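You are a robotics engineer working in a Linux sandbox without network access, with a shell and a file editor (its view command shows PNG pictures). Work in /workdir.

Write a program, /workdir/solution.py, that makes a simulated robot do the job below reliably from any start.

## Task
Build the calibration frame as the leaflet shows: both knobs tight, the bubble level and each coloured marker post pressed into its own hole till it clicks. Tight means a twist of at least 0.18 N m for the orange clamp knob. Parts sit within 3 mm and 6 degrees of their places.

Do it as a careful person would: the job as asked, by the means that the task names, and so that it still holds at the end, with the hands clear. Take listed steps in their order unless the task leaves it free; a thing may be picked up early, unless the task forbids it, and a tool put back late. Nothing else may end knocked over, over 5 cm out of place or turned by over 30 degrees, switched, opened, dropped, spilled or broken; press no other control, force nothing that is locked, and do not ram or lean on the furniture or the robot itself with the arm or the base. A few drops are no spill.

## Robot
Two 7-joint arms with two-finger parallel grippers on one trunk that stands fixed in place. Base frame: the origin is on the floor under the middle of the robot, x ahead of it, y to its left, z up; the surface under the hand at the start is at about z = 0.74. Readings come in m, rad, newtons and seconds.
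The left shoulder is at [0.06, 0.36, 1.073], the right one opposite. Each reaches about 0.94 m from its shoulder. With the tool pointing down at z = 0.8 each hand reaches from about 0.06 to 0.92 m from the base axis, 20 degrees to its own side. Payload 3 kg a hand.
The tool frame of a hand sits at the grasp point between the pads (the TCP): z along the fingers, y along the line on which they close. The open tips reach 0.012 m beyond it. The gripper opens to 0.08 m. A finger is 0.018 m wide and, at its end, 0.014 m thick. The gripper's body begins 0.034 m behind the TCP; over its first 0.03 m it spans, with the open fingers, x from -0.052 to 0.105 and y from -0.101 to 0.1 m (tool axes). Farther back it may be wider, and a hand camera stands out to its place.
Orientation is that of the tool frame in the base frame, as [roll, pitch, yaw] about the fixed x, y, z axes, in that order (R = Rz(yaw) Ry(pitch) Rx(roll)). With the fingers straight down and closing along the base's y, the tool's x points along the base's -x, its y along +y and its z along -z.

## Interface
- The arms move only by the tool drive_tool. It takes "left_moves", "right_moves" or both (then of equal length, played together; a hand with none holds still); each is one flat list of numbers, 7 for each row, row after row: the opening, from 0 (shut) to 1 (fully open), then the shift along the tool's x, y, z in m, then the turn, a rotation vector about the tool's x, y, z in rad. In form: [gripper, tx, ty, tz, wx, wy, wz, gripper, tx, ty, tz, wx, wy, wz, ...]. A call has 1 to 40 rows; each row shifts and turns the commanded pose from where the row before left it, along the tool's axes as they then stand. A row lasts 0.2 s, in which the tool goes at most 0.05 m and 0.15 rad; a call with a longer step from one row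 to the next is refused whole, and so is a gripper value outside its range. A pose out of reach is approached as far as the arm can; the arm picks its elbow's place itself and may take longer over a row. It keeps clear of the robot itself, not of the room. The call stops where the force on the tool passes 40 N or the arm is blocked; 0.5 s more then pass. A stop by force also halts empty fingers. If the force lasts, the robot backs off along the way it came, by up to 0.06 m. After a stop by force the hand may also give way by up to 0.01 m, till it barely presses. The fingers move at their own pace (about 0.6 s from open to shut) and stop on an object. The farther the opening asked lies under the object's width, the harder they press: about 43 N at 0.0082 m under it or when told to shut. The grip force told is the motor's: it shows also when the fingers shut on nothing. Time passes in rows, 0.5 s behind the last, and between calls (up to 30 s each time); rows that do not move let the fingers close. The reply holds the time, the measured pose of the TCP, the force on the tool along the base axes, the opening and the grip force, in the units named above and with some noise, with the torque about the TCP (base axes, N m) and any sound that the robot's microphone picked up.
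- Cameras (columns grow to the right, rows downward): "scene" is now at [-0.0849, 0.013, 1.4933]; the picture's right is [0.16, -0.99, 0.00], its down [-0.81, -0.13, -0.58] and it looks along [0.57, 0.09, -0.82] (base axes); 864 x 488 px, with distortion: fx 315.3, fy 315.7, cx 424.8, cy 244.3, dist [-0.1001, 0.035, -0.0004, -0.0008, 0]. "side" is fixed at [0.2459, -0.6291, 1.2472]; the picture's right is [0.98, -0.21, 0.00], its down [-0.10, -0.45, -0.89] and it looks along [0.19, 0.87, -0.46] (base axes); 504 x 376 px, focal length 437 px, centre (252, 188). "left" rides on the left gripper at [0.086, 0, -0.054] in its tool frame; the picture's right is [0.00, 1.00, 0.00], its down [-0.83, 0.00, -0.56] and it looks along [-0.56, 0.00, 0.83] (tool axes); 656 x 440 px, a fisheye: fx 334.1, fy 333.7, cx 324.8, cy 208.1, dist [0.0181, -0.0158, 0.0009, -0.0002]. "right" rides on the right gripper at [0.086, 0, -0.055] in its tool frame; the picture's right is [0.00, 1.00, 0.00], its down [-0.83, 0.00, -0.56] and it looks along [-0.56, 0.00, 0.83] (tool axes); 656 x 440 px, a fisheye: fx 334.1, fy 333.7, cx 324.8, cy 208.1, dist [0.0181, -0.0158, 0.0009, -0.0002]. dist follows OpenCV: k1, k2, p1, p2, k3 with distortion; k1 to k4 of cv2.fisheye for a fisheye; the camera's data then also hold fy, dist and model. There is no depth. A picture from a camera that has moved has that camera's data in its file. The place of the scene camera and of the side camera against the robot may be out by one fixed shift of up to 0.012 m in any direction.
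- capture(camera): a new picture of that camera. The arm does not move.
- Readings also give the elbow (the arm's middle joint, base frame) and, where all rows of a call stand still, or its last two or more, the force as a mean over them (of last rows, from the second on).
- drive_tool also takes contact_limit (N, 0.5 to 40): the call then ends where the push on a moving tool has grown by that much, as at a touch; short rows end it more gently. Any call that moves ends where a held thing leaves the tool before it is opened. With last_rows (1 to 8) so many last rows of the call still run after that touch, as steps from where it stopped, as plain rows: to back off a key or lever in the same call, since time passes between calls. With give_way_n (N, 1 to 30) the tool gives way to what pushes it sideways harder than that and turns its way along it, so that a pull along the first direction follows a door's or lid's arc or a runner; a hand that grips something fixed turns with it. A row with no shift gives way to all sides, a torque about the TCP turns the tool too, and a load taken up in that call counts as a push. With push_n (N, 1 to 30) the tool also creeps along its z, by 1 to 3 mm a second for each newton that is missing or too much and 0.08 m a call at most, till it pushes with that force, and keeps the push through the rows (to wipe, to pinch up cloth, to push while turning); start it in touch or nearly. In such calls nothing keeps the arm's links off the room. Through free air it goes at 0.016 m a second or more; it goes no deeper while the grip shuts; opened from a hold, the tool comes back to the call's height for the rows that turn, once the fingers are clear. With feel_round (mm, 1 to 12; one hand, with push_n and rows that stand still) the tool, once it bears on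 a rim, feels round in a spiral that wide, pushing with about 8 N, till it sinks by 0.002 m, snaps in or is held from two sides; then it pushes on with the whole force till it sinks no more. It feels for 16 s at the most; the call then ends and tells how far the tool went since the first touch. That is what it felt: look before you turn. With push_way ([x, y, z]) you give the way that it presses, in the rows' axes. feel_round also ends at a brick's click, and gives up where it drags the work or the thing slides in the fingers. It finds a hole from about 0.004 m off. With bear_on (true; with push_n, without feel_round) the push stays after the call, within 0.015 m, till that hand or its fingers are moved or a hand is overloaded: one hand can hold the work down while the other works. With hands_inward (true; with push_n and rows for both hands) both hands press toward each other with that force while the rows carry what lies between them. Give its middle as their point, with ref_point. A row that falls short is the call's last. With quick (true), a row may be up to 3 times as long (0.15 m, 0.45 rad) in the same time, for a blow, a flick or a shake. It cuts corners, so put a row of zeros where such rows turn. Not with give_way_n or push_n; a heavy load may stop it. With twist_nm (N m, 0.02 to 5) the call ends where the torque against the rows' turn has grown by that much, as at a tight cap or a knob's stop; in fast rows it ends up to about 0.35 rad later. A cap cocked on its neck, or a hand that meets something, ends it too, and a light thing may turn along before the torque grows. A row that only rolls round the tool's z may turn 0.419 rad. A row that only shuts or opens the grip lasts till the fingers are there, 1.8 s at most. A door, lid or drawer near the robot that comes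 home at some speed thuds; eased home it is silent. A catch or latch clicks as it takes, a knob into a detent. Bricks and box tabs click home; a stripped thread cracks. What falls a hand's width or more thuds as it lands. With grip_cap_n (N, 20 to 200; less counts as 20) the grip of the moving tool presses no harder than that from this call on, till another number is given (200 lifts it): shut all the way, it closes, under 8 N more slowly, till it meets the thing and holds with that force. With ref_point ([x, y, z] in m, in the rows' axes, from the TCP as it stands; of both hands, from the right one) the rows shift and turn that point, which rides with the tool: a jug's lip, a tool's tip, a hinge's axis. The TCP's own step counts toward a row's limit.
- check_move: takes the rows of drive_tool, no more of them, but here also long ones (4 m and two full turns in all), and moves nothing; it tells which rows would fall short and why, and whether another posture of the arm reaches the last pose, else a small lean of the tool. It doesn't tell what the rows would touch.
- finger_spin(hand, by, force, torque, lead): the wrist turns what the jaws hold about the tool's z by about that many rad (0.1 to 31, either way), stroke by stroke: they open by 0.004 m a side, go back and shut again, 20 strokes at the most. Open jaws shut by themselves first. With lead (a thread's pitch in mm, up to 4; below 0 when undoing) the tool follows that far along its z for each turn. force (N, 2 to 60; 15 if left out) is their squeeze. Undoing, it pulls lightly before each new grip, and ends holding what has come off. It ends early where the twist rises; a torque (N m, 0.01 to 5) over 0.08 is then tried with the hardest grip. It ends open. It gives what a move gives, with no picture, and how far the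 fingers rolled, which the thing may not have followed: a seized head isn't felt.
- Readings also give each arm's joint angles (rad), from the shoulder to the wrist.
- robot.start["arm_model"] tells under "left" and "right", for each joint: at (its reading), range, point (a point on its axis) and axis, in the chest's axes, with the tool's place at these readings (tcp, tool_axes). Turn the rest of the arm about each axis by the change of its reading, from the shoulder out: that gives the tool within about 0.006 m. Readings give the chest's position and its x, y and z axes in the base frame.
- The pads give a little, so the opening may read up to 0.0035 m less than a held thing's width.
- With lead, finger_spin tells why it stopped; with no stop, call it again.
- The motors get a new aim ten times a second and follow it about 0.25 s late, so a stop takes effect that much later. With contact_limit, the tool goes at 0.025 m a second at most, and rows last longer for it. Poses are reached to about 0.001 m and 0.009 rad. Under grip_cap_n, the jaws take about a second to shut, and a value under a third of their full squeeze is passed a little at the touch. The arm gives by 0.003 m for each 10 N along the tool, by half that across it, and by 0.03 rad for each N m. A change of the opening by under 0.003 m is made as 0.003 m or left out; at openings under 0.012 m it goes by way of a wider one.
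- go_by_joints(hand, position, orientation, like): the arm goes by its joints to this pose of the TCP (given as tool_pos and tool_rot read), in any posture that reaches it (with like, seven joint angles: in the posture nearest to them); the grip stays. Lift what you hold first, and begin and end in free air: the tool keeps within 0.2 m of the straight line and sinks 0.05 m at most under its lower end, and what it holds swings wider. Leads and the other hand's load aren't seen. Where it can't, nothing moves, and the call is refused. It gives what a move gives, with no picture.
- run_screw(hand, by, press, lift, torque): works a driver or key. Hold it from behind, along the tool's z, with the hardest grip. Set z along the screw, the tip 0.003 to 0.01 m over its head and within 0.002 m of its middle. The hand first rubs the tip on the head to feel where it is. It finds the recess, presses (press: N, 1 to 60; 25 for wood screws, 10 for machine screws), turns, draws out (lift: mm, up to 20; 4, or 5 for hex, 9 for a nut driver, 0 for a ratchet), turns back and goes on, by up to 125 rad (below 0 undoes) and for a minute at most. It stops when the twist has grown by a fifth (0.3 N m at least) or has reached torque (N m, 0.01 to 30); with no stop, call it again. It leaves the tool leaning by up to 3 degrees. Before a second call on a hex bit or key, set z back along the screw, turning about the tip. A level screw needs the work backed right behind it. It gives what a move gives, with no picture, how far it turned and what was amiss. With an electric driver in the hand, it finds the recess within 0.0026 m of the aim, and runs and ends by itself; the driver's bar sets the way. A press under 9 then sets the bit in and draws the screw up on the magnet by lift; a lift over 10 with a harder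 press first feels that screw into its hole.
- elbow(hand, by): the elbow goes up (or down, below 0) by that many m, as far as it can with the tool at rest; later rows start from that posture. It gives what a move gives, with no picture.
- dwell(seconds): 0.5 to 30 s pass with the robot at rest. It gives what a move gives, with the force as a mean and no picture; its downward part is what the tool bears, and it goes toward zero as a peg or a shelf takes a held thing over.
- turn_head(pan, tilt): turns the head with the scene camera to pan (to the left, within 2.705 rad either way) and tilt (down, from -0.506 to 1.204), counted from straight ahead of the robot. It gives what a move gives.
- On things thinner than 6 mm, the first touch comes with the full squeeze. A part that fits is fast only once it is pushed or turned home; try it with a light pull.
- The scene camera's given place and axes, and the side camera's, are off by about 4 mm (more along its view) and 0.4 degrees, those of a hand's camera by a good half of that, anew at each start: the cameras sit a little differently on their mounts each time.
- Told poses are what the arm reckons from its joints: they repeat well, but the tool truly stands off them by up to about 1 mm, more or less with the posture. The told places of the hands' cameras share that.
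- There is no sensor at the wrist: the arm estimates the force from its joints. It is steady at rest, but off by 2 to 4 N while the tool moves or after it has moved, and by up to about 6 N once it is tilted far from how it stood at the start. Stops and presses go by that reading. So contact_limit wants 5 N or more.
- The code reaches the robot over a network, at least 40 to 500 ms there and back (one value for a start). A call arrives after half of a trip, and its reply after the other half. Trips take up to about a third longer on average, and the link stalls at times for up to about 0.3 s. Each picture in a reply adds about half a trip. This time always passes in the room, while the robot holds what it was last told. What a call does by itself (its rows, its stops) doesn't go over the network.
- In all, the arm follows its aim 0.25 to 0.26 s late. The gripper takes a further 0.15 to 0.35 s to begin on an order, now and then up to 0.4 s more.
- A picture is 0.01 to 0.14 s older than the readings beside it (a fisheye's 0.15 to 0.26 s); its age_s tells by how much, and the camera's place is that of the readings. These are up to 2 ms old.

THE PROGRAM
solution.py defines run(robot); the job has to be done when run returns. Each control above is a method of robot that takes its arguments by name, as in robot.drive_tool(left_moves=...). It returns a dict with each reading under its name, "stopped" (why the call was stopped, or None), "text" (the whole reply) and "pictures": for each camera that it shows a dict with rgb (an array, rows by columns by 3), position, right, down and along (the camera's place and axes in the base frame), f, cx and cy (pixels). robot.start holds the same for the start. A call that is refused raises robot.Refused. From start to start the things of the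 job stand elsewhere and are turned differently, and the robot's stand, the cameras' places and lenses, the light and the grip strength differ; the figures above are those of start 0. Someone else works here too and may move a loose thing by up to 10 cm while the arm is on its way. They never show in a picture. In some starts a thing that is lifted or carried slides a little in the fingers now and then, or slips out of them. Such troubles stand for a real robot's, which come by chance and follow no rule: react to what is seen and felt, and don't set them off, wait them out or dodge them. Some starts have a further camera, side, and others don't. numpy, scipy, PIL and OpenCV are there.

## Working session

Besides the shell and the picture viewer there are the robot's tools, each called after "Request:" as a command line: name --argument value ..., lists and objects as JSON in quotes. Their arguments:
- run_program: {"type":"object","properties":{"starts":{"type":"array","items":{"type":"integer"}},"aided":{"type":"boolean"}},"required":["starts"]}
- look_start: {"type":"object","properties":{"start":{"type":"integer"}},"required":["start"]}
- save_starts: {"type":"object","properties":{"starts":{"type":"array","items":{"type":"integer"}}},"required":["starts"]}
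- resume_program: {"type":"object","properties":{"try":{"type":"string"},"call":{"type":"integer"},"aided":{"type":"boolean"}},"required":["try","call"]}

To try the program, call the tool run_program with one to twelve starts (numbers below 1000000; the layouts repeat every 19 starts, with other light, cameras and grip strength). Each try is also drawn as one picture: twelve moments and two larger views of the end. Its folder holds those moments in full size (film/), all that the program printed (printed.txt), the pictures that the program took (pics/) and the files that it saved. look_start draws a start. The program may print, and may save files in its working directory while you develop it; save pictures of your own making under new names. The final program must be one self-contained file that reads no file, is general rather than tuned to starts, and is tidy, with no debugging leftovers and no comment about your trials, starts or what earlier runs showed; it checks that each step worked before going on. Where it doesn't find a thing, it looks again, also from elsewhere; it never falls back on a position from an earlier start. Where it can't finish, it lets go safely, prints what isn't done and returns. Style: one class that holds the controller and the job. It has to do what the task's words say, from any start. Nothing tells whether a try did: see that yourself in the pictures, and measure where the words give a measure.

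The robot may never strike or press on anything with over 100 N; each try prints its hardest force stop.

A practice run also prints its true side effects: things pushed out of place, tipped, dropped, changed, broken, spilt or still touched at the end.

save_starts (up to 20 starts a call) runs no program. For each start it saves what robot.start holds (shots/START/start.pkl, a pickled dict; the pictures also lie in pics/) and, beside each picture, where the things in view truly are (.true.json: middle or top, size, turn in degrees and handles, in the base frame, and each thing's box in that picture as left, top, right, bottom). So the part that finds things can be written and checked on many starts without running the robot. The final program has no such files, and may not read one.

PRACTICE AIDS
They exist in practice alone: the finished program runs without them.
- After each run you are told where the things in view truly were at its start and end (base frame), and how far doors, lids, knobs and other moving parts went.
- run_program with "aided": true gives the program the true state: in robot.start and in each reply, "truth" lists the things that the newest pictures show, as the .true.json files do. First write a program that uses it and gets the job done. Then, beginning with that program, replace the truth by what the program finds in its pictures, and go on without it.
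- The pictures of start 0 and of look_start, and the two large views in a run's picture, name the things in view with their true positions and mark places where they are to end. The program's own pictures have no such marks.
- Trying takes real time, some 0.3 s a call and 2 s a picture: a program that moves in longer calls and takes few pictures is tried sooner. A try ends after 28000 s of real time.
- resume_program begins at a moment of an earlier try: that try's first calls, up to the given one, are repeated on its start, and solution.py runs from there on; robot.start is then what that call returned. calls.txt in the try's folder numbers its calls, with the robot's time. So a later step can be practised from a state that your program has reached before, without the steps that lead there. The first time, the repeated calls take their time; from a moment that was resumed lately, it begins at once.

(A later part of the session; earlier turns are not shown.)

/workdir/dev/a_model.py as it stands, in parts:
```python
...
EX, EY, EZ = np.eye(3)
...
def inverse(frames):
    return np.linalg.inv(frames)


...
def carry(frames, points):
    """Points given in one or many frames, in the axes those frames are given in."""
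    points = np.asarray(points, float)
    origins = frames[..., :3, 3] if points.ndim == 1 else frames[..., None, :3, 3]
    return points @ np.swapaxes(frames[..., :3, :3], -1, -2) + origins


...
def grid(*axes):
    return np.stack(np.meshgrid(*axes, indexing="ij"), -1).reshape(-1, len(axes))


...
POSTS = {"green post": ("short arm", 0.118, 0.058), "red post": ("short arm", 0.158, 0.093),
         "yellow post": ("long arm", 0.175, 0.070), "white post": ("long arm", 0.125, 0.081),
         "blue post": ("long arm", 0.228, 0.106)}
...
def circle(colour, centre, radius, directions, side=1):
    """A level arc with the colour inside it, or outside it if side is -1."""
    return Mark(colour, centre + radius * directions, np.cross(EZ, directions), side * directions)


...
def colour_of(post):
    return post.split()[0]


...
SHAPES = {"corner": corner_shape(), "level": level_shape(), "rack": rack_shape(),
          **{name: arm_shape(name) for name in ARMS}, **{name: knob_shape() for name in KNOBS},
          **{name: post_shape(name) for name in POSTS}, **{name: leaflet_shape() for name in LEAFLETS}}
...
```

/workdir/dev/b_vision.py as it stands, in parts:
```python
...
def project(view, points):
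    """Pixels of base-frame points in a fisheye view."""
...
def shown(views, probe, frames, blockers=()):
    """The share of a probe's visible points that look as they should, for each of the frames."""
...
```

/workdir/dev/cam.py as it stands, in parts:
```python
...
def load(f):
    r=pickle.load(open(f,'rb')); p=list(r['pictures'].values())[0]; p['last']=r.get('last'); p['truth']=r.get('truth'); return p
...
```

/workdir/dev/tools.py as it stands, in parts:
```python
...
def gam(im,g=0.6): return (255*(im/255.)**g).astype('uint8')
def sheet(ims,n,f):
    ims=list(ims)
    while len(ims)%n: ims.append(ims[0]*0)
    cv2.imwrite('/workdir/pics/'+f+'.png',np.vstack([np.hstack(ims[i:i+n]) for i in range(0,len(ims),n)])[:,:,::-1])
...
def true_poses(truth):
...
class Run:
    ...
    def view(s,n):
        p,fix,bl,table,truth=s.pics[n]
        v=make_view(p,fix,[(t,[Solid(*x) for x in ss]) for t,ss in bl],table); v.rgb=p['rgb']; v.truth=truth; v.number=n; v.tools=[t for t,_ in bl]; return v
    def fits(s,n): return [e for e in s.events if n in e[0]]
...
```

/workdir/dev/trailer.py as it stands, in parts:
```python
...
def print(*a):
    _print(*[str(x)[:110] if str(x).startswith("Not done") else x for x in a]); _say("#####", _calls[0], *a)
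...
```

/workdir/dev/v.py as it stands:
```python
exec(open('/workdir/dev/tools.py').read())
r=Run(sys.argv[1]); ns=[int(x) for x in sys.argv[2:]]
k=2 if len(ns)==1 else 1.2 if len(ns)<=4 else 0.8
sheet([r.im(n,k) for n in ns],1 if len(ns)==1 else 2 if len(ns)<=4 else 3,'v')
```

```bash
cd /workdir; cat > dev/t11.py <<'EOF'
exec(open('/workdir/dev/tools.py').read())
for d in sorted(glob.glob('/workdir/runs/%s_start*'%sys.argv[1])):
    r=Run(d.split('/')[-1]); st=pickle.load(open(d+'/states.pkl','rb')); hist={}
    g=max(max(x[3]['left_finger_force'],x[3]['right_finger_force']) for x in st)
    for n,p in enumerate(r.pics):
        t=p[4] or []
        c=[x for x in t if 'corner' in x['name']]
        if not c: continue
        C=true_poses(c)['corner']
        for x in t:
            if 'knob' in x['name'] and x['centre'][2]>0.765:
                loc=carry(inverse(C),x['centre']); k=int(loc[1]>loc[0])
                row=(round(x['centre'][2]*1000-740),int((x['yaw']-c[0]['yaw'])%360))
                h=hist.setdefault(k,[])
                if not h or h[-1][0]!=row[0] or abs(h[-1][1]-row[1])>1: h.append(row)
    print(d[-7:],'g=%.0f'%g,*['k%d %s total %d'%(k+1,h,([a for a in h if a[0]>50][-1][1]-h[-1][1])%360) for k,h in sorted(hist.items())])
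EOF
python dev/t11.py 023;  python dev/t11.py 022; python dev/v.py 023_start8 30 31 35 36
```

```text
_start2 g=22 k1 [(63, 336), (37, 209), (32, 251)] total 85 k2 [(63, 48), (37, 284), (32, 12)] total 36
_start3 g=35 k1 [(62, 298), (37, 179), (32, 219)] total 79 k2 [(64, 224), (37, 105), (32, 185)] total 39
_start6 g=27 k1 [(62, 301), (37, 180), (32, 230)] total 71 k2 [(60, 205), (37, 87), (32, 162), (32, 156)] total 49
_start7 g=29 k1 [(62, 128), (37, 10), (32, 54)] total 74 k2 [(63, 210), (37, 89)] total 121
_start8 g=30 k1 [(62, 330), (37, 210), (32, 251)] total 79 k2 [(62, 196), (37, 73), (32, 158)] total 38
_start9 g=28
_start1 g=33 k1 [(63, 198), (61, 193), (37, 73), (32, 130)] total 63 k2 [(60, 197), (37, 74), (32, 161)] total 36
_start2 g=22 k1 [(62, 48), (37, 287), (32, 348)] total 60 k2 [(63, 322), (37, 196), (32, 290)] total 32
_start4 g=42 k1 [(61, 43), (37, 284), (32, 325)] total 78 k2 [(62, 214), (37, 94), (32, 172)] total 42
_start5 g=31 k1 [(62, 32), (37, 271), (32, 315)] total 77 k2 [(63, 108), (37, 345), (32, 66)] total 42
```

View /workdir/pics/v.png

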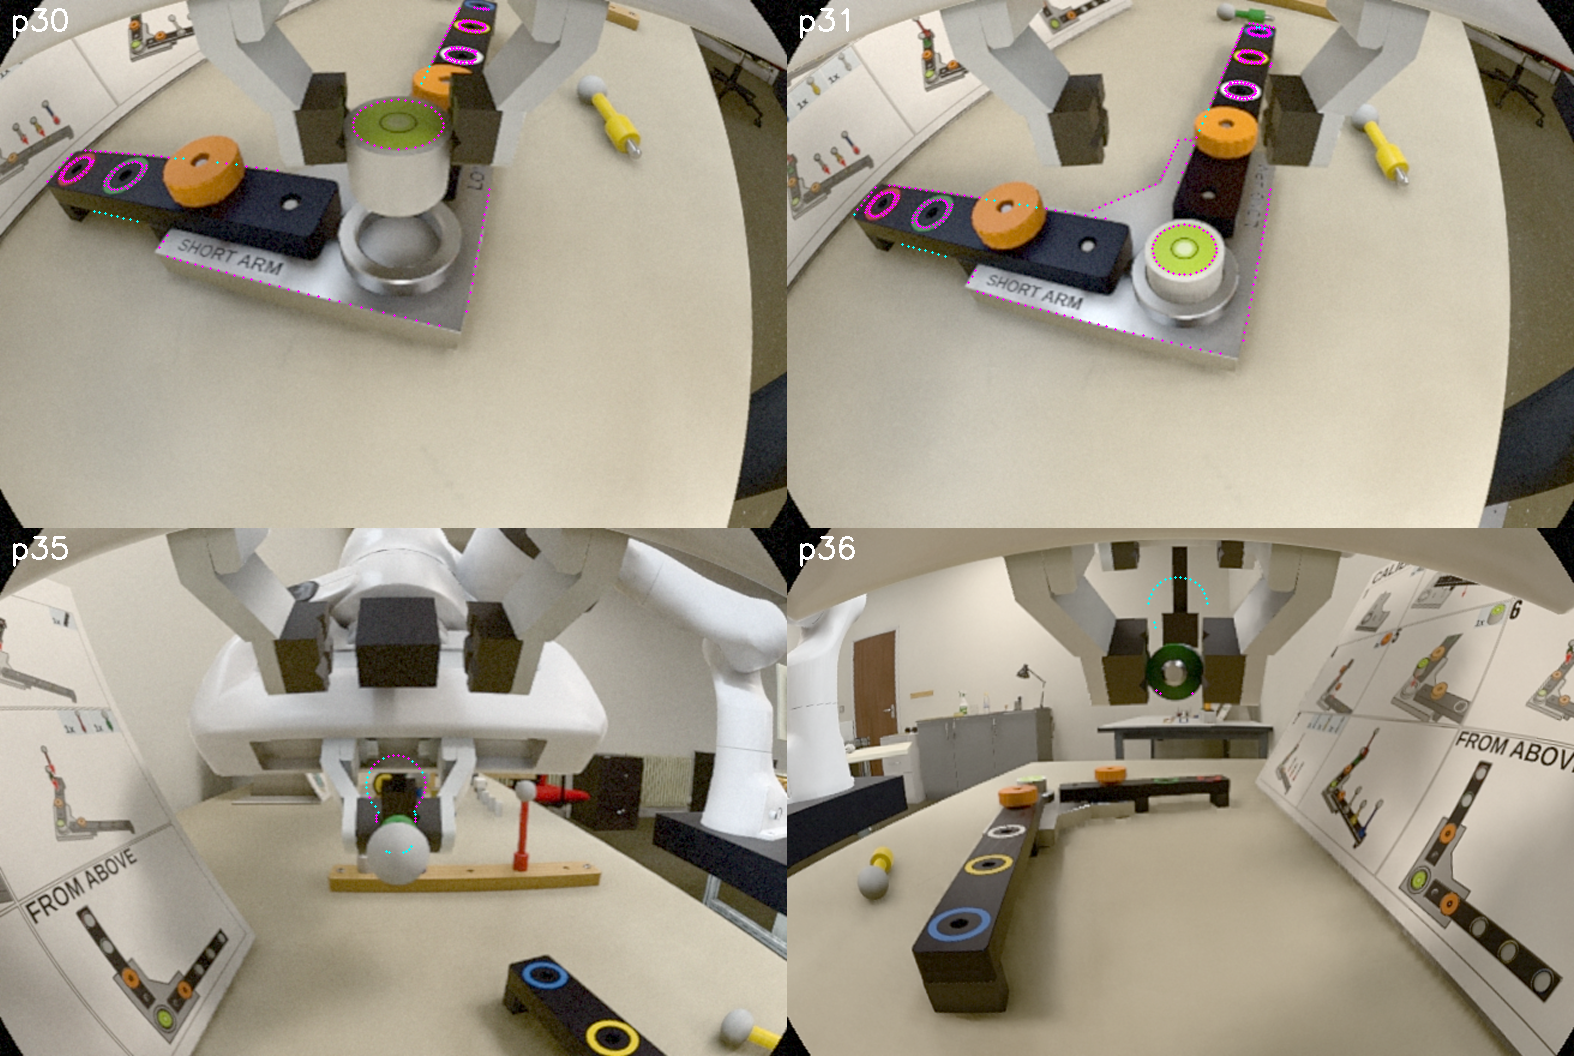

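```bash
cd /workdir; grep -A3 hand_over runs/023_start{2,3,6}/log.txt | grep "fit p" | awk '{print $1,$3,$6}' | uniq | tr '\n' ';'; echo; grep -B3 -A32 "fit_held(green" runs/023_start6/log.txt | cut -c1-150; grep -A6 "fit_held(red" runs/023_start6/log.txt | cut -c1-150; cat > dev/c.py <<'EOF'
exec(open('/workdir/dev/tools.py').read())
# crops around the fingers: c.py run n n ... run n n
ims=[]
for a in sys.argv[1:]:
    if not a.isdigit(): r=Run(a); tag=a; continue
    im=r.im(int(a),2)[0:480,410:910].copy(); cv2.putText(im,tag[4:]+' p'+a,(5,20),0,0.7,(0,0,255),2); ims.append(cv2.resize(im,None,fx=0.75,fy=0.75,interpolation=cv2.INTER_AREA))
sheet(ims,4,'v')
EOF
```

```text
runs/023_start2/log.txt- p35 [0.1,;runs/023_start2/log.txt- p35 [0.4,;runs/023_start2/log.txt- p49 [0.3,;runs/023_start2/log.txt- p49 [0.5,;runs/023_start2/log.txt- p49 [0.2,;runs/023_start2/log.txt- p63 [0.7,;runs/023_start2/log.txt- p63 [0.8,;runs/023_start2/log.txt- p63 [-0.5,;runs/023_start3/log.txt- p37 [0.7,;runs/023_start3/log.txt- p37 [0.6,;runs/023_start3/log.txt- p37 [-0.2,;runs/023_start3/log.txt- p51 [0.9,;runs/023_start3/log.txt- p51 [-0.1,;runs/023_start3/log.txt- p65 [0.4,;runs/023_start3/log.txt- p65 [-0.1,;runs/023_start6/log.txt- p49 [0.8,;runs/023_start6/log.txt- p49 [-0.2,;runs/023_start6/log.txt- p63 [0.6,;runs/023_start6/log.txt- p63 [0.0,;
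      fit p63 green  0.20 [0.6, 2.9, 5.8] [-2.7, 0.0, -0.1]
      fit p63 green  0.05 [0.0, -0.2, -1.2] [-8.0, -0.0, -0.1]
677   measure_load(.,.) -> 0.0059 
691 1404s fit_held(green post)
      fit p65 green  0.55 [0.7, 0.6, -4.1] [0.0, -0.2, -0.0]
      fit p65 green  0.65 [1.2, -0.1, -1.4] [-0.8, -0.6, 0.0]
      fit p65 green  0.66 [1.5, -0.7, 1.9] [-0.9, -0.7, 0.0]
695  measure_load(.) -> 0.0063 
      fit p65 short  0.67 [0.3, -0.3, 0.0] [0.0, -0.0, 0.0]
701  lower(left,0.8138) -> 0.0004  z=74.2 F=[-0.2, -1.0, 4.4] o=17.4 g=25.8
   ! 708 ['heard: snap']
709  press(left,24) -> None  z=72.3 F=[2.9, 1.4, 3.5] o=17.4 g=26.2
711 1428s  confirm(green post,left)
      fit p66 short  0.67 [0.3, -0.3, 0.0] [0.0, -0.0, 0.0]
      fit p66 green  0.56 [-0.5, 0.7, -0.0] [0.0, -0.0, -0.0]
713 1429s take(red post,plan(3.1 left left w0.008))
      fit p67 red po 0.83 [1.3, -0.9, -0.0] [0.0, 0.0, -0.0]
720   lower(left,0.8104,0.0050) -> 0.0004  z=70.8 F=[2.9, -0.6, 0.4] o=33.4 g=0.1
722  close_on(left,<[646.7, -228.8, 810.4] y135 t25>,.) -> None  z=70.6 F=[2.0, -1.1, 0.2] o=7.5 g=26.2
723 1444s fit_held(red post)
      fit p68 red po 0.05 [-0.1, 0.2, -0.1] [-0.1, -0.0, 0.0]
      fit p68 red po 0.09 [-0.5, -0.2, 2.1] [-1.8, 1.8, 0.0]
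      fit p68 red po 0.14 [-0.7, -0.7, 0.7] [-1.2, 1.4, 0.0]
##### 728 Setback: the red post is not held as it should be.
728 1452s give_up()
730  lower(left,0.7550,0.0050) -> 0.0687  z=83.7 F=[2.4, -0.6, -0.4] o=7.5 g=25.9
732 1459s  free_hands()
##### 737 Not done: the red post is not fitted; the yellow post is not fitted; the blue post is not fitted; the white post is not fitted.
723 1444s fit_held(red post)
      fit p68 red po 0.05 [-0.1, 0.2, -0.1] [-0.1, -0.0, 0.0]
      fit p68 red po 0.09 [-0.5, -0.2, 2.1] [-1.8, 1.8, 0.0]
      fit p68 red po 0.14 [-0.7, -0.7, 0.7] [-1.2, 1.4, 0.0]
##### 728 Setback: the red post is not held as it should be.
728 1452s give_up()
730  lower(left,0.7550,0.0050) -> 0.0687  z=83.7 F=[2.4, -0.6, -0.4] o=7.5 g=25.9
```

```bash
cd /workdir; python dev/c.py 023_start2 34 35 36 50 023_start3 37 38 023_start6 49 50 63 64 65 68
```

```text
(no output)
```

View /workdir/pics/v.png

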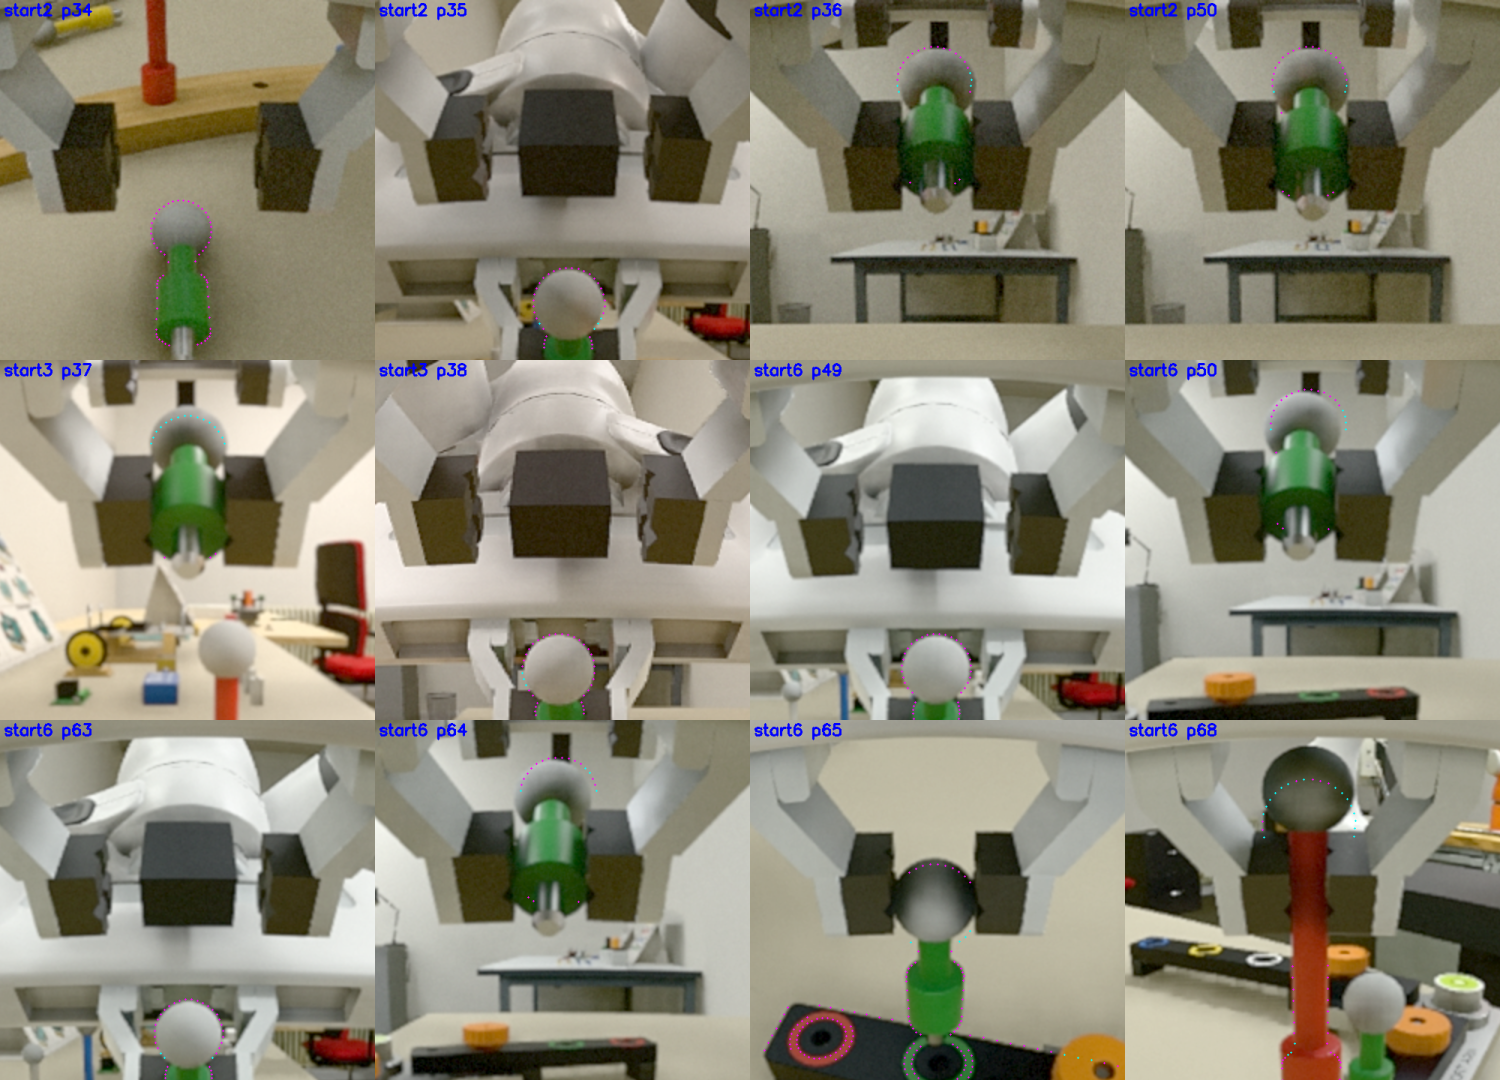

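```bash
cd /workdir; cat > dev/t14.py <<'EOF'
exec(open('/workdir/dev/tools.py').read())
ims=[]
for s,ns in ((2,(35,36)),(3,(37,38)),(6,(65,)),(6,(68,)),(8,(35,36))):
    r=Run('023_start%d'%s); e=[e for e in r.fits(ns[0]) if 'post' in list(e[1])[0]][0]; name=list(e[1])[0]; T=e[1][name]
    vs=[r.view(n) for n in e[0]]
    tr=[x for x in (vs[-1].truth or []) if name.split()[0] in x['name']]
    print(s,ns,name,[round(float(shown(vs,p,T[None])[0]),2) for p in SHAPES[name].probes],(1000*carry(T,POSTS[name][2]/2*EZ)).round(1),tr and (tr[0]['centre'],tr[0]['tilt']))
    for v in vs:
        c=colour_of(name)
        a=np.dstack([v.colours[c],v.colours['grey'],1-v.free])*255
        ims.append(np.ascontiguousarray(a.astype('uint8')[::-1,::-1][0:300,203:453]))
sheet(ims,4,'v')
EOF
python dev/t14.py
```

```text
2 (35, 36) green post [0.25, 0.25, 0.87] [659.6 141.1 850.2] ([0.66, 0.141, 0.852], 47)
3 (37, 38) green post [0.25, 0.67, 0.87] [659.8 -80.1 870.7] ([0.659, -0.078, 0.87], 46)
6 (65,) green post [0.77, 0.16, 0.63] [664.1 212.9 812.4] ([0.665, 0.212, 0.807], 3)
6 (68,) red post [0.92, 0.03, 0.13] [703.5 222.5 830.2] ([0.703, 0.223, 0.829], 0)
8 (35, 36) green post [0.25, 0.25, 0.79] [660.4  20.8 850.1] ([0.66, 0.028, 0.842], 84)
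```

View /workdir/pics/v.png

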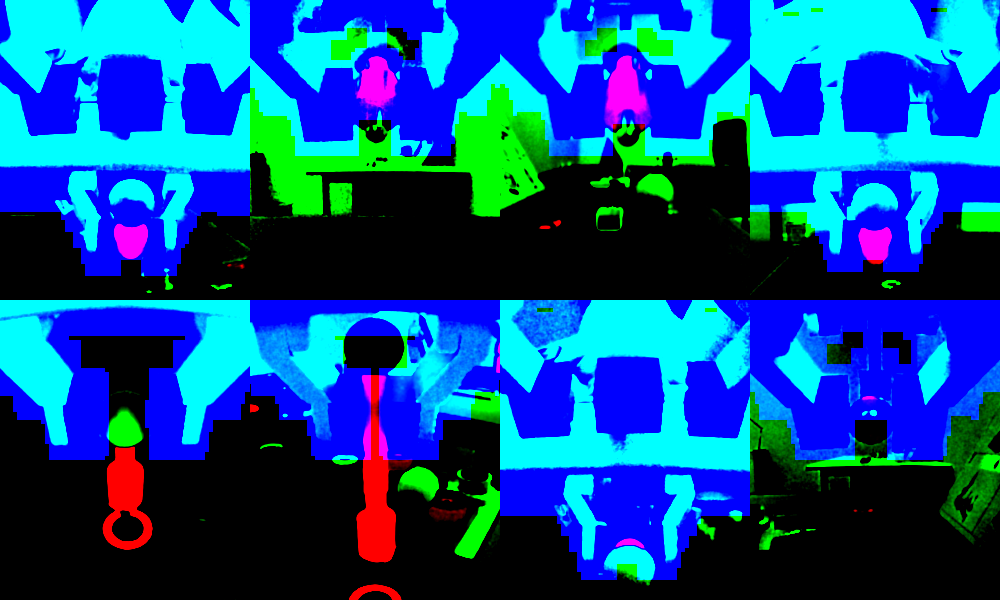

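```bash
cd /workdir; cat > dev/t15.py <<'EOF'
exec(open('/workdir/dev/tools.py').read())
ims=[]
for tag,n in (('023_start2',1),('023_start8',1),('023_start3',7)):
    r=Run(tag); h='left' if n<5 else 'right'; p=list(r.pics[n]); p[1]=r.fixes[h]; r.pics[n]=tuple(p); v=r.view(n); T=v.tools[n//5]; k=7
    im=cv2.resize(gam(v.rgb,0.5),None,fx=k,fy=k,interpolation=cv2.INTER_CUBIC)
    for s in (-1,1):
        P=carry(T,grid((-0.009,0.009),(s*0.04,s*0.05),(-0.005,0.012)))
        for u in project(v,P): cv2.circle(im,tuple(int(round(x)) for x in (u+0.5)*k-0.5),3,(255,0,255),-1)
    row=[]
    for s in (1,-1):
        u=(project(v,carry(T,(0.0,s*0.046,0.002)))*k).astype(int); row.append(im[u[1]-300:u[1]+280,u[0]-230:u[0]+230][::-1,::-1])
    ims.append(np.vstack(row))
sheet(ims,3,'v')
EOF
python dev/t15.py
```

```text
(no output)
```

View /workdir/pics/v.png

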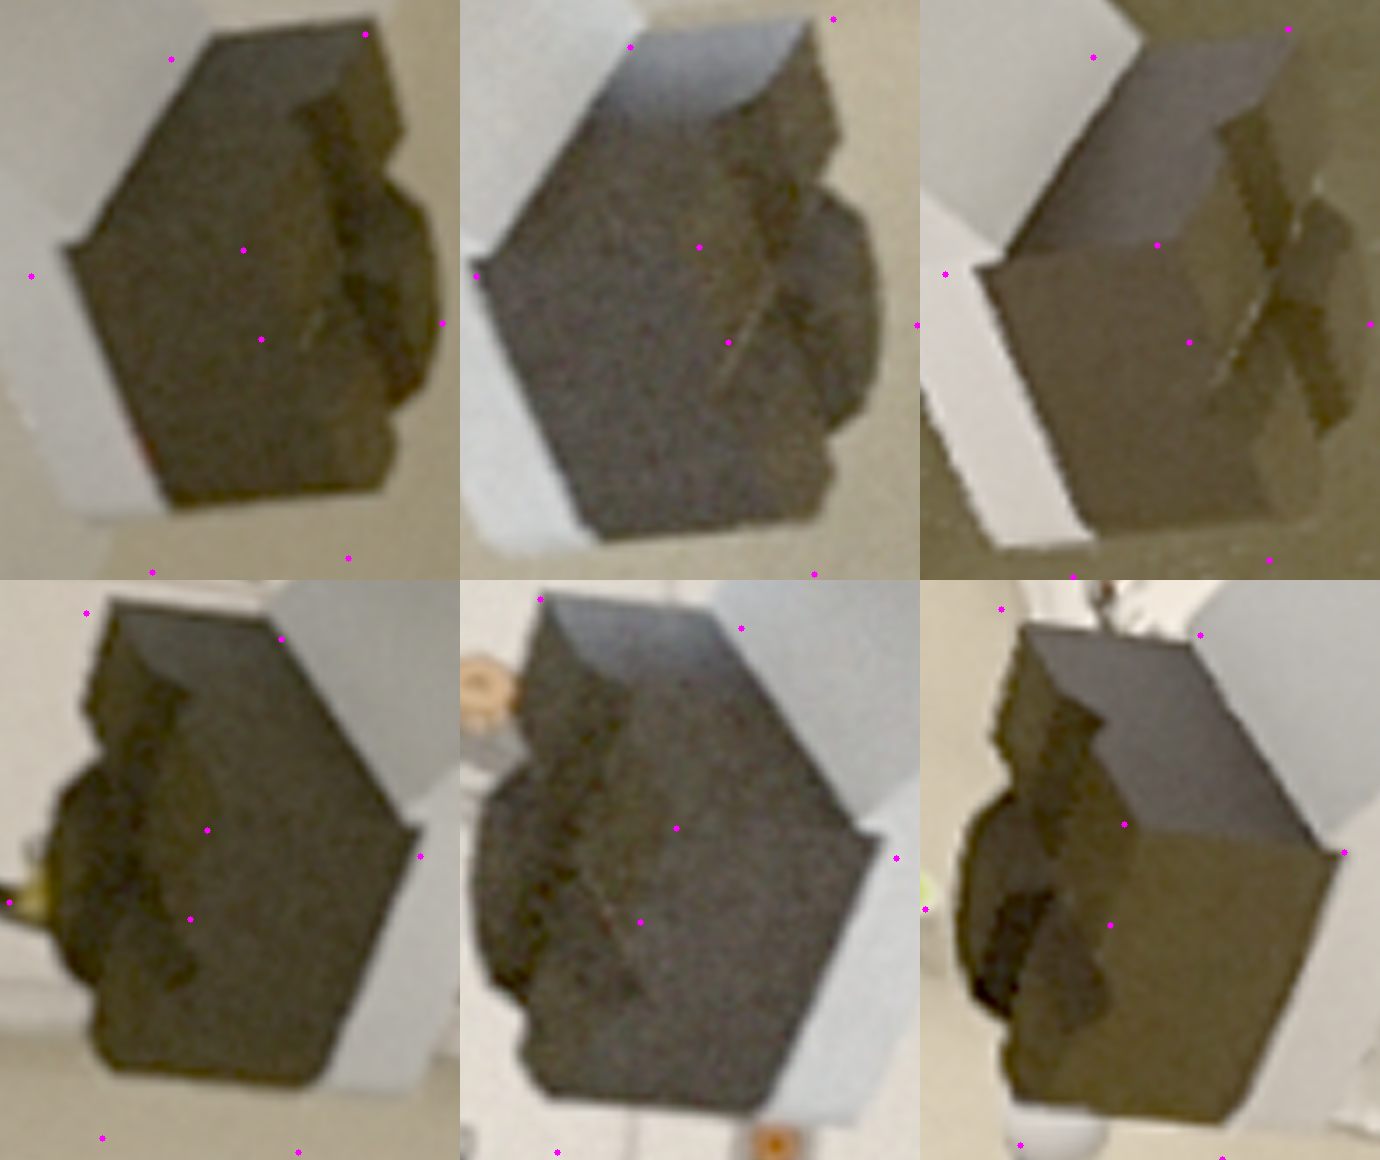

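```bash
cd /workdir; ls; ls dev; wc -l dev/*.py; cat dev/build.sh; cat dev/a_model.py
```

```text
dev
pics
runs
shots
solution.py
start0
truth.txt
a_model.py
b_vision.py
base.py
build.sh
c.py
c_plan.py
cam.py
d_robot.py
g1.py
g2.py
g3.py
g4.py
geo.py
layouts.py
par1.pkl
par2.pkl
par3.pkl
t1.py
t10.py
t11.py
t12.py
t13.py
t14.py
t15.py
t2.py
t3.py
t4.py
t5.py
t6.py
t7.py
t8.py
t9.py
tools.py
trailer.py
v.py
   352 dev/a_model.py
   411 dev/b_vision.py
    88 dev/base.py
     7 dev/c.py
   304 dev/c_plan.py
    40 dev/cam.py
   524 dev/d_robot.py
    14 dev/g1.py
    35 dev/g2.py
    13 dev/g3.py
    20 dev/g4.py
    73 dev/geo.py
    14 dev/layouts.py
    17 dev/t1.py
    17 dev/t10.py
    16 dev/t11.py
    14 dev/t12.py
     9 dev/t13.py
    12 dev/t14.py
    13 dev/t15.py
    13 dev/t2.py
    15 dev/t3.py
    15 dev/t4.py
    12 dev/t5.py
    16 dev/t6.py
    37 dev/t7.py
     8 dev/t8.py
     9 dev/t9.py
    62 dev/tools.py
    77 dev/trailer.py
     4 dev/v.py
  2261 total
#!/bin/bash
cd /workdir
cat dev/a_model.py dev/b_vision.py dev/c_plan.py dev/d_robot.py > solution.py
if [ "$1" != final ]; then cat dev/trailer.py >> solution.py; [ -n "$1" ] && cat "$1" >> solution.py; fi
python -c "import solution" && wc -l solution.py
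"""Builds the calibration frame: corner piece, two arms, two knobs, bubble level and five posts.

The hand cameras find every part by fitting a model of it to their pictures. The corner piece is
put where both arms can work on the whole frame, and the parts follow in the leaflet's order.
Lengths are in metres, angles in radians, and poses are 4 x 4 matrices.
"""
from collections import namedtuple
from contextlib import suppress
from functools import lru_cache
from itertools import product
from types import SimpleNamespace

import cv2
import numpy as np
from scipy.ndimage import distance_transform_edt, gaussian_filter1d
from scipy.spatial import cKDTree
from scipy.spatial.transform import Rotation

TABLE = 0.74
HANDS = ("left", "right")
SIDE = {"left": 1, "right": -1}
OTHER = {"left": "right", "right": "left"}
EX, EY, EZ = np.eye(3)
SAME = np.eye(4)


def changed(record, **values):
    return SimpleNamespace(**vars(record) | values)


# ---------------------------------------------------------------- poses

def pose(place=(0, 0, 0), turn=(0, 0, 0)):
    """A pose from a place and either a rotation vector or a matrix of axes."""
    out = np.eye(4)
    turn = np.asarray(turn, float)
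    out[:3, :3] = turn if turn.ndim == 2 else cv2.Rodrigues(turn)[0]
    out[:3, 3] = place
    return out


def flat(x, y, z, yaw=0.0):
    """Level poses; the arguments may be arrays."""
    x, y, z, yaw = np.broadcast_arrays(x, y, z, yaw)
    out = np.tile(SAME, x.shape + (1, 1))
    out[..., 0, 0] = out[..., 1, 1] = np.cos(yaw)
    out[..., 0, 1], out[..., 1, 0] = -np.sin(yaw), np.sin(yaw)
    out[..., :3, 3] = np.stack([x, y, z], -1)
    return out


def inverse(frames):
    return np.linalg.inv(frames)


def moved(frames, shift):
    out = frames.copy()
    out[..., :3, 3] += shift
    return out


def carry(frames, points):
    """Points given in one or many frames, in the axes those frames are given in."""
    points = np.asarray(points, float)
    origins = frames[..., :3, 3] if points.ndim == 1 else frames[..., None, :3, 3]
    return points @ np.swapaxes(frames[..., :3, :3], -1, -2) + origins


def turn_of(frame):
    return Rotation.from_matrix(frame[:3, :3]).as_rotvec()


def yaw_of(frames):
    return np.arctan2(frames[..., 1, 0], frames[..., 0, 0])


def is_upright(frame):
    return frame[2, 2] > 0.7


def norm(vectors):
    return np.sqrt(np.square(vectors).sum(-1))


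def unit(vectors):
    return vectors / (norm(vectors)[..., None] + 1e-12)


def wrap(angle):
    return (angle + np.pi) % (2 * np.pi) - np.pi


def ramp(value, zero, one):
    return np.clip((value - zero) / (one - zero), 0, 1)


def grid(*axes):
    return np.stack(np.meshgrid(*axes, indexing="ij"), -1).reshape(-1, len(axes))


def spokes(count, first=0.0, last=2 * np.pi):
    angles = first + (np.arange(count) + 0.5) * (last - first) / count
    return np.stack([np.cos(angles), np.sin(angles), 0 * angles], 1)


# ---------------------------------------------------------------- solids

Solid = namedtuple("Solid", "kind centre half colour")
ROUND_AXES = {"box": 0, "rod": 2, "ball": 3}


def box(x, y, z, colour=None):
    limits = np.sort([x, y, z], axis=1)
    return Solid("box", limits.mean(1), np.diff(limits)[:, 0] / 2, colour)


def rod(radius, low, high, colour=None, x=0.0, y=0.0):
    half = np.array([radius, radius, (high - low) / 2])
    return Solid("rod", np.array([x, y, (low + high) / 2]), half, colour)


def ball(radius, z, colour=None):
    return Solid("ball", z * EZ, np.full(3, radius), colour)


def span(solid, eye, rays, grow):
    """Where the rays from the eye enter and leave the solid; they miss it if not near < far."""
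    start, half, axes = eye - solid.centre, solid.half + grow, ROUND_AXES[solid.kind]
    rays = np.where(np.abs(rays) < 1e-9, 1e-9, rays)
    low, high = (-half - start) / rays, (half - start) / rays
    near, far = np.minimum(low, high).max(-1), np.maximum(low, high).min(-1)
    if axes:
        rays, start = rays[..., :axes], start[:axes]
        a, b = (rays * rays).sum(-1), rays @ start
        root = np.sqrt(np.maximum(b * b - a * (start @ start - half[0] ** 2), 0))
        near, far = np.maximum(near, (-b - root) / a), np.minimum(far, (-b + root) / a)
    return near, far


def hidden(points, eye, blockers, grow=0.0015):
    """Which points lie behind one of the (pose, solids) blockers as seen from the eye."""
    out = np.zeros(points.shape[:-1], bool)
    for frame, solids in blockers:
        start, rays = (eye - frame[:3, 3]) @ frame[:3, :3], (points - eye) @ frame[:3, :3]
        for solid in solids:
            near, far = span(solid, start, rays, grow)
            out |= (near < far) & (near < 1) & (near > 0)
    return out


def distance(solid, points):
    """Distance of points from the solid, zero inside it."""
    offset = np.abs(points - solid.centre)
    if solid.kind == "ball":
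        return np.maximum(norm(offset) - solid.half[0], 0)
    if solid.kind == "rod":
        offset = np.stack([norm(offset[..., :2]), offset[..., 2]], -1)
    return norm(np.maximum(offset - solid.half[-offset.shape[-1]:], 0))


def skin(solid, pitch, grow=0.0):
    """Points on the surface of the solid."""
    half, axes = solid.half + grow, ROUND_AXES[solid.kind]
    points = grid(*(np.linspace(-h, h, int(2 * h / pitch) + 2) for h in half))
    points = points[np.isclose(np.abs(points), half).any(1)]
    if axes:
        points[:, :axes] = unit(points[:, :axes]) * np.abs(points[:, :axes]).max(1, keepdims=True)
    return points + solid.centre


# ---------------------------------------------------------------- the kit

Mark = namedtuple("Mark", "colour points along outward")
Probe = namedtuple("Probe", "colour points test")
Shape = namedtuple("Shape", "solids marks probes rests")

PLATE, SOCKET_TOP, BAR_TOP, STUD_TOP = 0.014, 0.022, 0.026, 0.037
DOWEL, STUD, BAR_START, BAR_HALF = 0.037, 0.069, 0.024, 0.013
HUB, KNOB_HEIGHT, LEVEL_HEIGHT = 0.004, 0.013, 0.020
PIN, COLLAR, BALL = 0.0095, 0.026, 0.0095
RACK_TOP, RACK_HOLES = 0.014, 0.048 * np.arange(-2, 3)
ARMS = {"long arm": (0.245, 0.0), "short arm": (0.175, np.pi / 2)}
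KNOBS = {"first knob": "long arm", "second knob": "short arm"}
POSTS = {"green post": ("short arm", 0.118, 0.058), "red post": ("short arm", 0.158, 0.093),
         "yellow post": ("long arm", 0.175, 0.070), "white post": ("long arm", 0.125, 0.081),
         "blue post": ("long arm", 0.228, 0.106)}
STEPS = (("long arm",), ("short arm",), tuple(KNOBS), ("level",), ("green post", "red post"),
         ("yellow post", "blue post", "white post"))
PARTS = sum(STEPS, ())
LEAFLETS = ("leaflet", "other leaflet")


def circle(colour, centre, radius, directions, side=1):
    """A level arc with the colour inside it, or outside it if side is -1."""
    return Mark(colour, centre + radius * directions, np.cross(EZ, directions), side * directions)


def line(colour, start, end, outward):
    """A straight edge with the colour on the side away from outward."""
    start, end = np.array(start, float), np.array(end, float)
    count = int(np.clip(norm(end - start) / 0.003, 3, 30))
    points = start + np.linspace(0.06, 0.94, count)[:, None] * (end - start)
    return Mark(colour, points, np.tile(unit(end - start), (count, 1)), np.tile(outward, (count, 1)))


def outline(colour, corners, z):
    corners = np.array([(x, y, z) for x, y in corners])
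    return [line(colour, a, b, np.cross(unit(b - a), EZ)) for a, b in zip(corners, np.roll(corners, -1, 0))]


def patch(colour, points):
    """Points that have to show the colour."""
    return Probe(colour, np.array(points, float)[:, None], "has")


def halo(colour, marks, every, gap):
    """Places beside the edges that must not show the colour both at their top and on the table."""
    points = np.vstack([(mark.points + gap * mark.outward)[every // 3::every] for mark in marks])
    return Probe(colour, np.stack([points, points * (1, 1, 0)], 1), "lacks")


def colour_of(post):
    return post.split()[0]


def corner_shape():
    solids = [box((-0.025, 0.086), (-0.025, 0.025), (0, PLATE)), box((-0.025, 0.025), (0.025, 0.086), (0, PLATE)),
              box((0.025, 0.0375), (0.025, 0.0375), (0, PLATE)), rod(0.0185, PLATE, SOCKET_TOP)]
    for x, y in np.eye(2):
        solids += [rod(0.003, PLATE, SOCKET_TOP, None, x * DOWEL, y * DOWEL),
                   rod(0.003, PLATE, STUD_TOP, None, x * STUD, y * STUD)]
    marks = outline("grey", [(-0.025, -0.025), (0.086, -0.025), (0.086, 0.025), (0.05, 0.025),
                             (0.025, 0.05), (0.025, 0.086), (-0.025, 0.086)], PLATE)
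    leg = grid((0.019, 0.05, 0.08, -0.019), (0.019, -0.019), [PLATE])
    probes = [patch("grey", np.vstack([leg, leg[2:6, [1, 0, 2]]])), halo("grey", marks, 8, 0.006)]
    return Shape(solids, marks, probes, [SAME])


def arm_shape(name):
    end, wide = ARMS[name][0], (-BAR_HALF, BAR_HALF)
    solids = [box((BAR_START, end), wide, (PLATE, BAR_TOP), "black"),
              box((0.089, 0.101), wide, (0, PLATE)), box((end - 0.013, end - 0.001), wide, (0, PLATE))]
    marks, rings = [], []
    for post, (arm, x, _) in POSTS.items():
        if arm == name:
            centre = np.array([x, 0, BAR_TOP])
            ends = np.vstack([spokes(8, -0.8, 0.8), -spokes(8, -0.8, 0.8)])
            marks += [circle("bright", centre, 0.0084, spokes(28), -1), circle("bright", centre, 0.0107, ends)]
            rings.append(patch(colour_of(post), centre + 0.0095 * spokes(6)))
    bar = grid(np.roll(np.linspace(BAR_START + 0.006, end - 0.004, 7), -2), (-0.007, 0.007), [0.02])
    sides = outline("black", [(BAR_START, -BAR_HALF), (end, -BAR_HALF), (end, BAR_HALF), (BAR_START, BAR_HALF)], BAR_TOP)
    rests = [SAME] + [pose(BAR_HALF * EZ, roll * EX) for roll in (-np.pi / 2, np.pi / 2)]
    return Shape(solids, marks, [patch("black", bar), halo("black", sides, 5, 0.006)] + rings, rests)


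def post_shape(name):
    length, colour = POSTS[name][2], colour_of(name)
    solids = [rod(0.0073, PIN, COLLAR, colour), rod(0.004, COLLAR, length - 2 * BALL + 0.001, colour),
              ball(BALL, length - BALL, "grey"), rod(0.0028, 0, PIN)]
    body = np.r_[0.018, 0.013, 0.023, np.linspace(0.03, length - 0.024, 3)]
    around = 0.016 * spokes(6) + (COLLAR + length - 2 * BALL) / 2 * EZ
    probes = [patch(colour, body[:, None] * EZ), patch("grey", (length - BALL) * EZ + 0.005 * spokes(4)),
              Probe(colour.replace("white", "grey"), around[:, None], "lacks")]
    slope = (BALL - 0.0073) / (length - BALL - PIN)
    return Shape(solids, [], probes, [pose((0.0073 - slope * PIN) * EZ, (np.pi / 2 - slope) * EY)])


def knob_shape():
    top = KNOB_HEIGHT * EZ
    probes = [patch("orange", top + 0.009 * spokes(8)), halo("orange", [circle("", top, 0.0137, spokes(8))], 1, 0.005)]
    solids = [rod(0.0137, HUB, KNOB_HEIGHT, "orange"), rod(0.009, 0, HUB)]
    return Shape(solids, [circle("black", top, 0.0031, spokes(12))], probes, [SAME])


def level_shape():
    vial = circle("lime", LEVEL_HEIGHT * EZ, 0.0105, spokes(36))
    probes = [patch("lime", LEVEL_HEIGHT * EZ + 0.007 * spokes(8)), halo("lime", [vial], 4, 0.005)]
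    return Shape([rod(0.013, 0, LEVEL_HEIGHT)], [vial], probes, [SAME])


def rack_shape():
    sides = outline("wood", [(-0.128, -0.019), (0.128, -0.019), (0.128, 0.019), (-0.128, 0.019)], RACK_TOP)
    probes = [patch("wood", grid((0.024, -0.122, -0.072, 0.072, 0.122), (-0.012, 0.012), [RACK_TOP])),
              halo("wood", sides, 6, 0.006)]
    return Shape([box((-0.128, 0.128), (-0.019, 0.019), (0, RACK_TOP), "wood")], [], probes, [SAME])


def leaflet_shape():
    """The sheet stands along z of its own frame and rests leaning back."""
    marks = [line("grey", (0, y, 0), (0, y + 0.14, 0), -EZ) for y in (-0.21, -0.07, 0.07)]
    marks += [line("grey", (0, y, 0), (0, y, 0.12), np.sign(y) * EY) for y in (-0.21, 0.21)]
    foot = grid([0], np.roll(np.linspace(-0.2, 0.2, 11), 6), [0.01])
    flank = grid([0], (-0.2, 0.2), (0.01, 0.04, 0.07))
    before = foot - (0.007, 0, 0.02)
    probes = [Probe("grey", np.stack([foot, before], 1), "step"), patch("table", before),
              Probe("grey", np.stack([flank, flank * (1, 1.11, 1)], 1), "step")]
    return Shape([box((0, 0.004), (-0.21, 0.21), (0, 0.33))], marks, probes, [pose(turn=0.61 * EY)])


SHAPES = {"corner": corner_shape(), "level": level_shape(), "rack": rack_shape(),
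          **{name: arm_shape(name) for name in ARMS}, **{name: knob_shape() for name in KNOBS},
          **{name: post_shape(name) for name in POSTS}, **{name: leaflet_shape() for name in LEAFLETS}}


@lru_cache(None)
def cloud(name, pitch=0.005):
    return np.vstack([skin(solid, pitch) for solid in SHAPES[name].solids])


@lru_cache(None)
def middle_of(name):
    return cloud(name).mean(0) if name in ARMS or name == "corner" else cloud(name).mean(0) * EZ


def base_of(name):
    """The part that this one is fitted to."""
    return POSTS[name][0] if name in POSTS else "corner"


def seat_of(name):
    """Where a part belongs, in the frame of the part it is fitted to."""
    if name in ARMS:
        return flat(0, 0, 0, ARMS[name][1])
    if name in POSTS:
        return pose((POSTS[name][1], 0, BAR_TOP - PIN))
    if name in KNOBS:
        return seat_of(KNOBS[name]) @ pose((STUD, 0, BAR_TOP))
    return pose(PLATE * EZ)


def assembled(corner, names=PARTS):
    """The poses of the corner piece and of these parts once they are fitted."""
    poses = {"corner": corner}
    for name in PARTS:
        poses[name] = poses[base_of(name)] @ seat_of(name)
    return {name: poses[name] for name in ("corner", *names)}


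def finger_solids(opening):
    solids = []
    for side in (-1, 1):
        gap = side * opening / 2
        solids += [box((-0.009, 0.009), (gap, gap + side * 0.014), (-0.005, 0.012)),
                   box((-0.01, 0.01), (gap + side * 0.008, gap + side * 0.021), (-0.015, -0.005)),
                   box((-0.011, 0.011), (gap + side * 0.011, gap + side * 0.027), (-0.034, -0.015))]
    return solids


PALM = [box((-0.021, 0.021), (-0.104, 0.104), (-0.05, -0.034)), box((-0.031, 0.031), (-0.104, 0.104), (-0.125, -0.05)),
        box((-0.053, -0.02), (-0.019, 0.019), (-0.083, -0.043)), box((-0.047, 0.047), (-0.09, 0.09), (-0.165, -0.105)),
        rod(0.055, -0.3, -0.165)]
CAMERA = [box((0.07, 0.112), (-0.017, 0.017), (-0.082, -0.046)), box((0.025, 0.08), (-0.006, 0.006), (-0.098, -0.066))]
```

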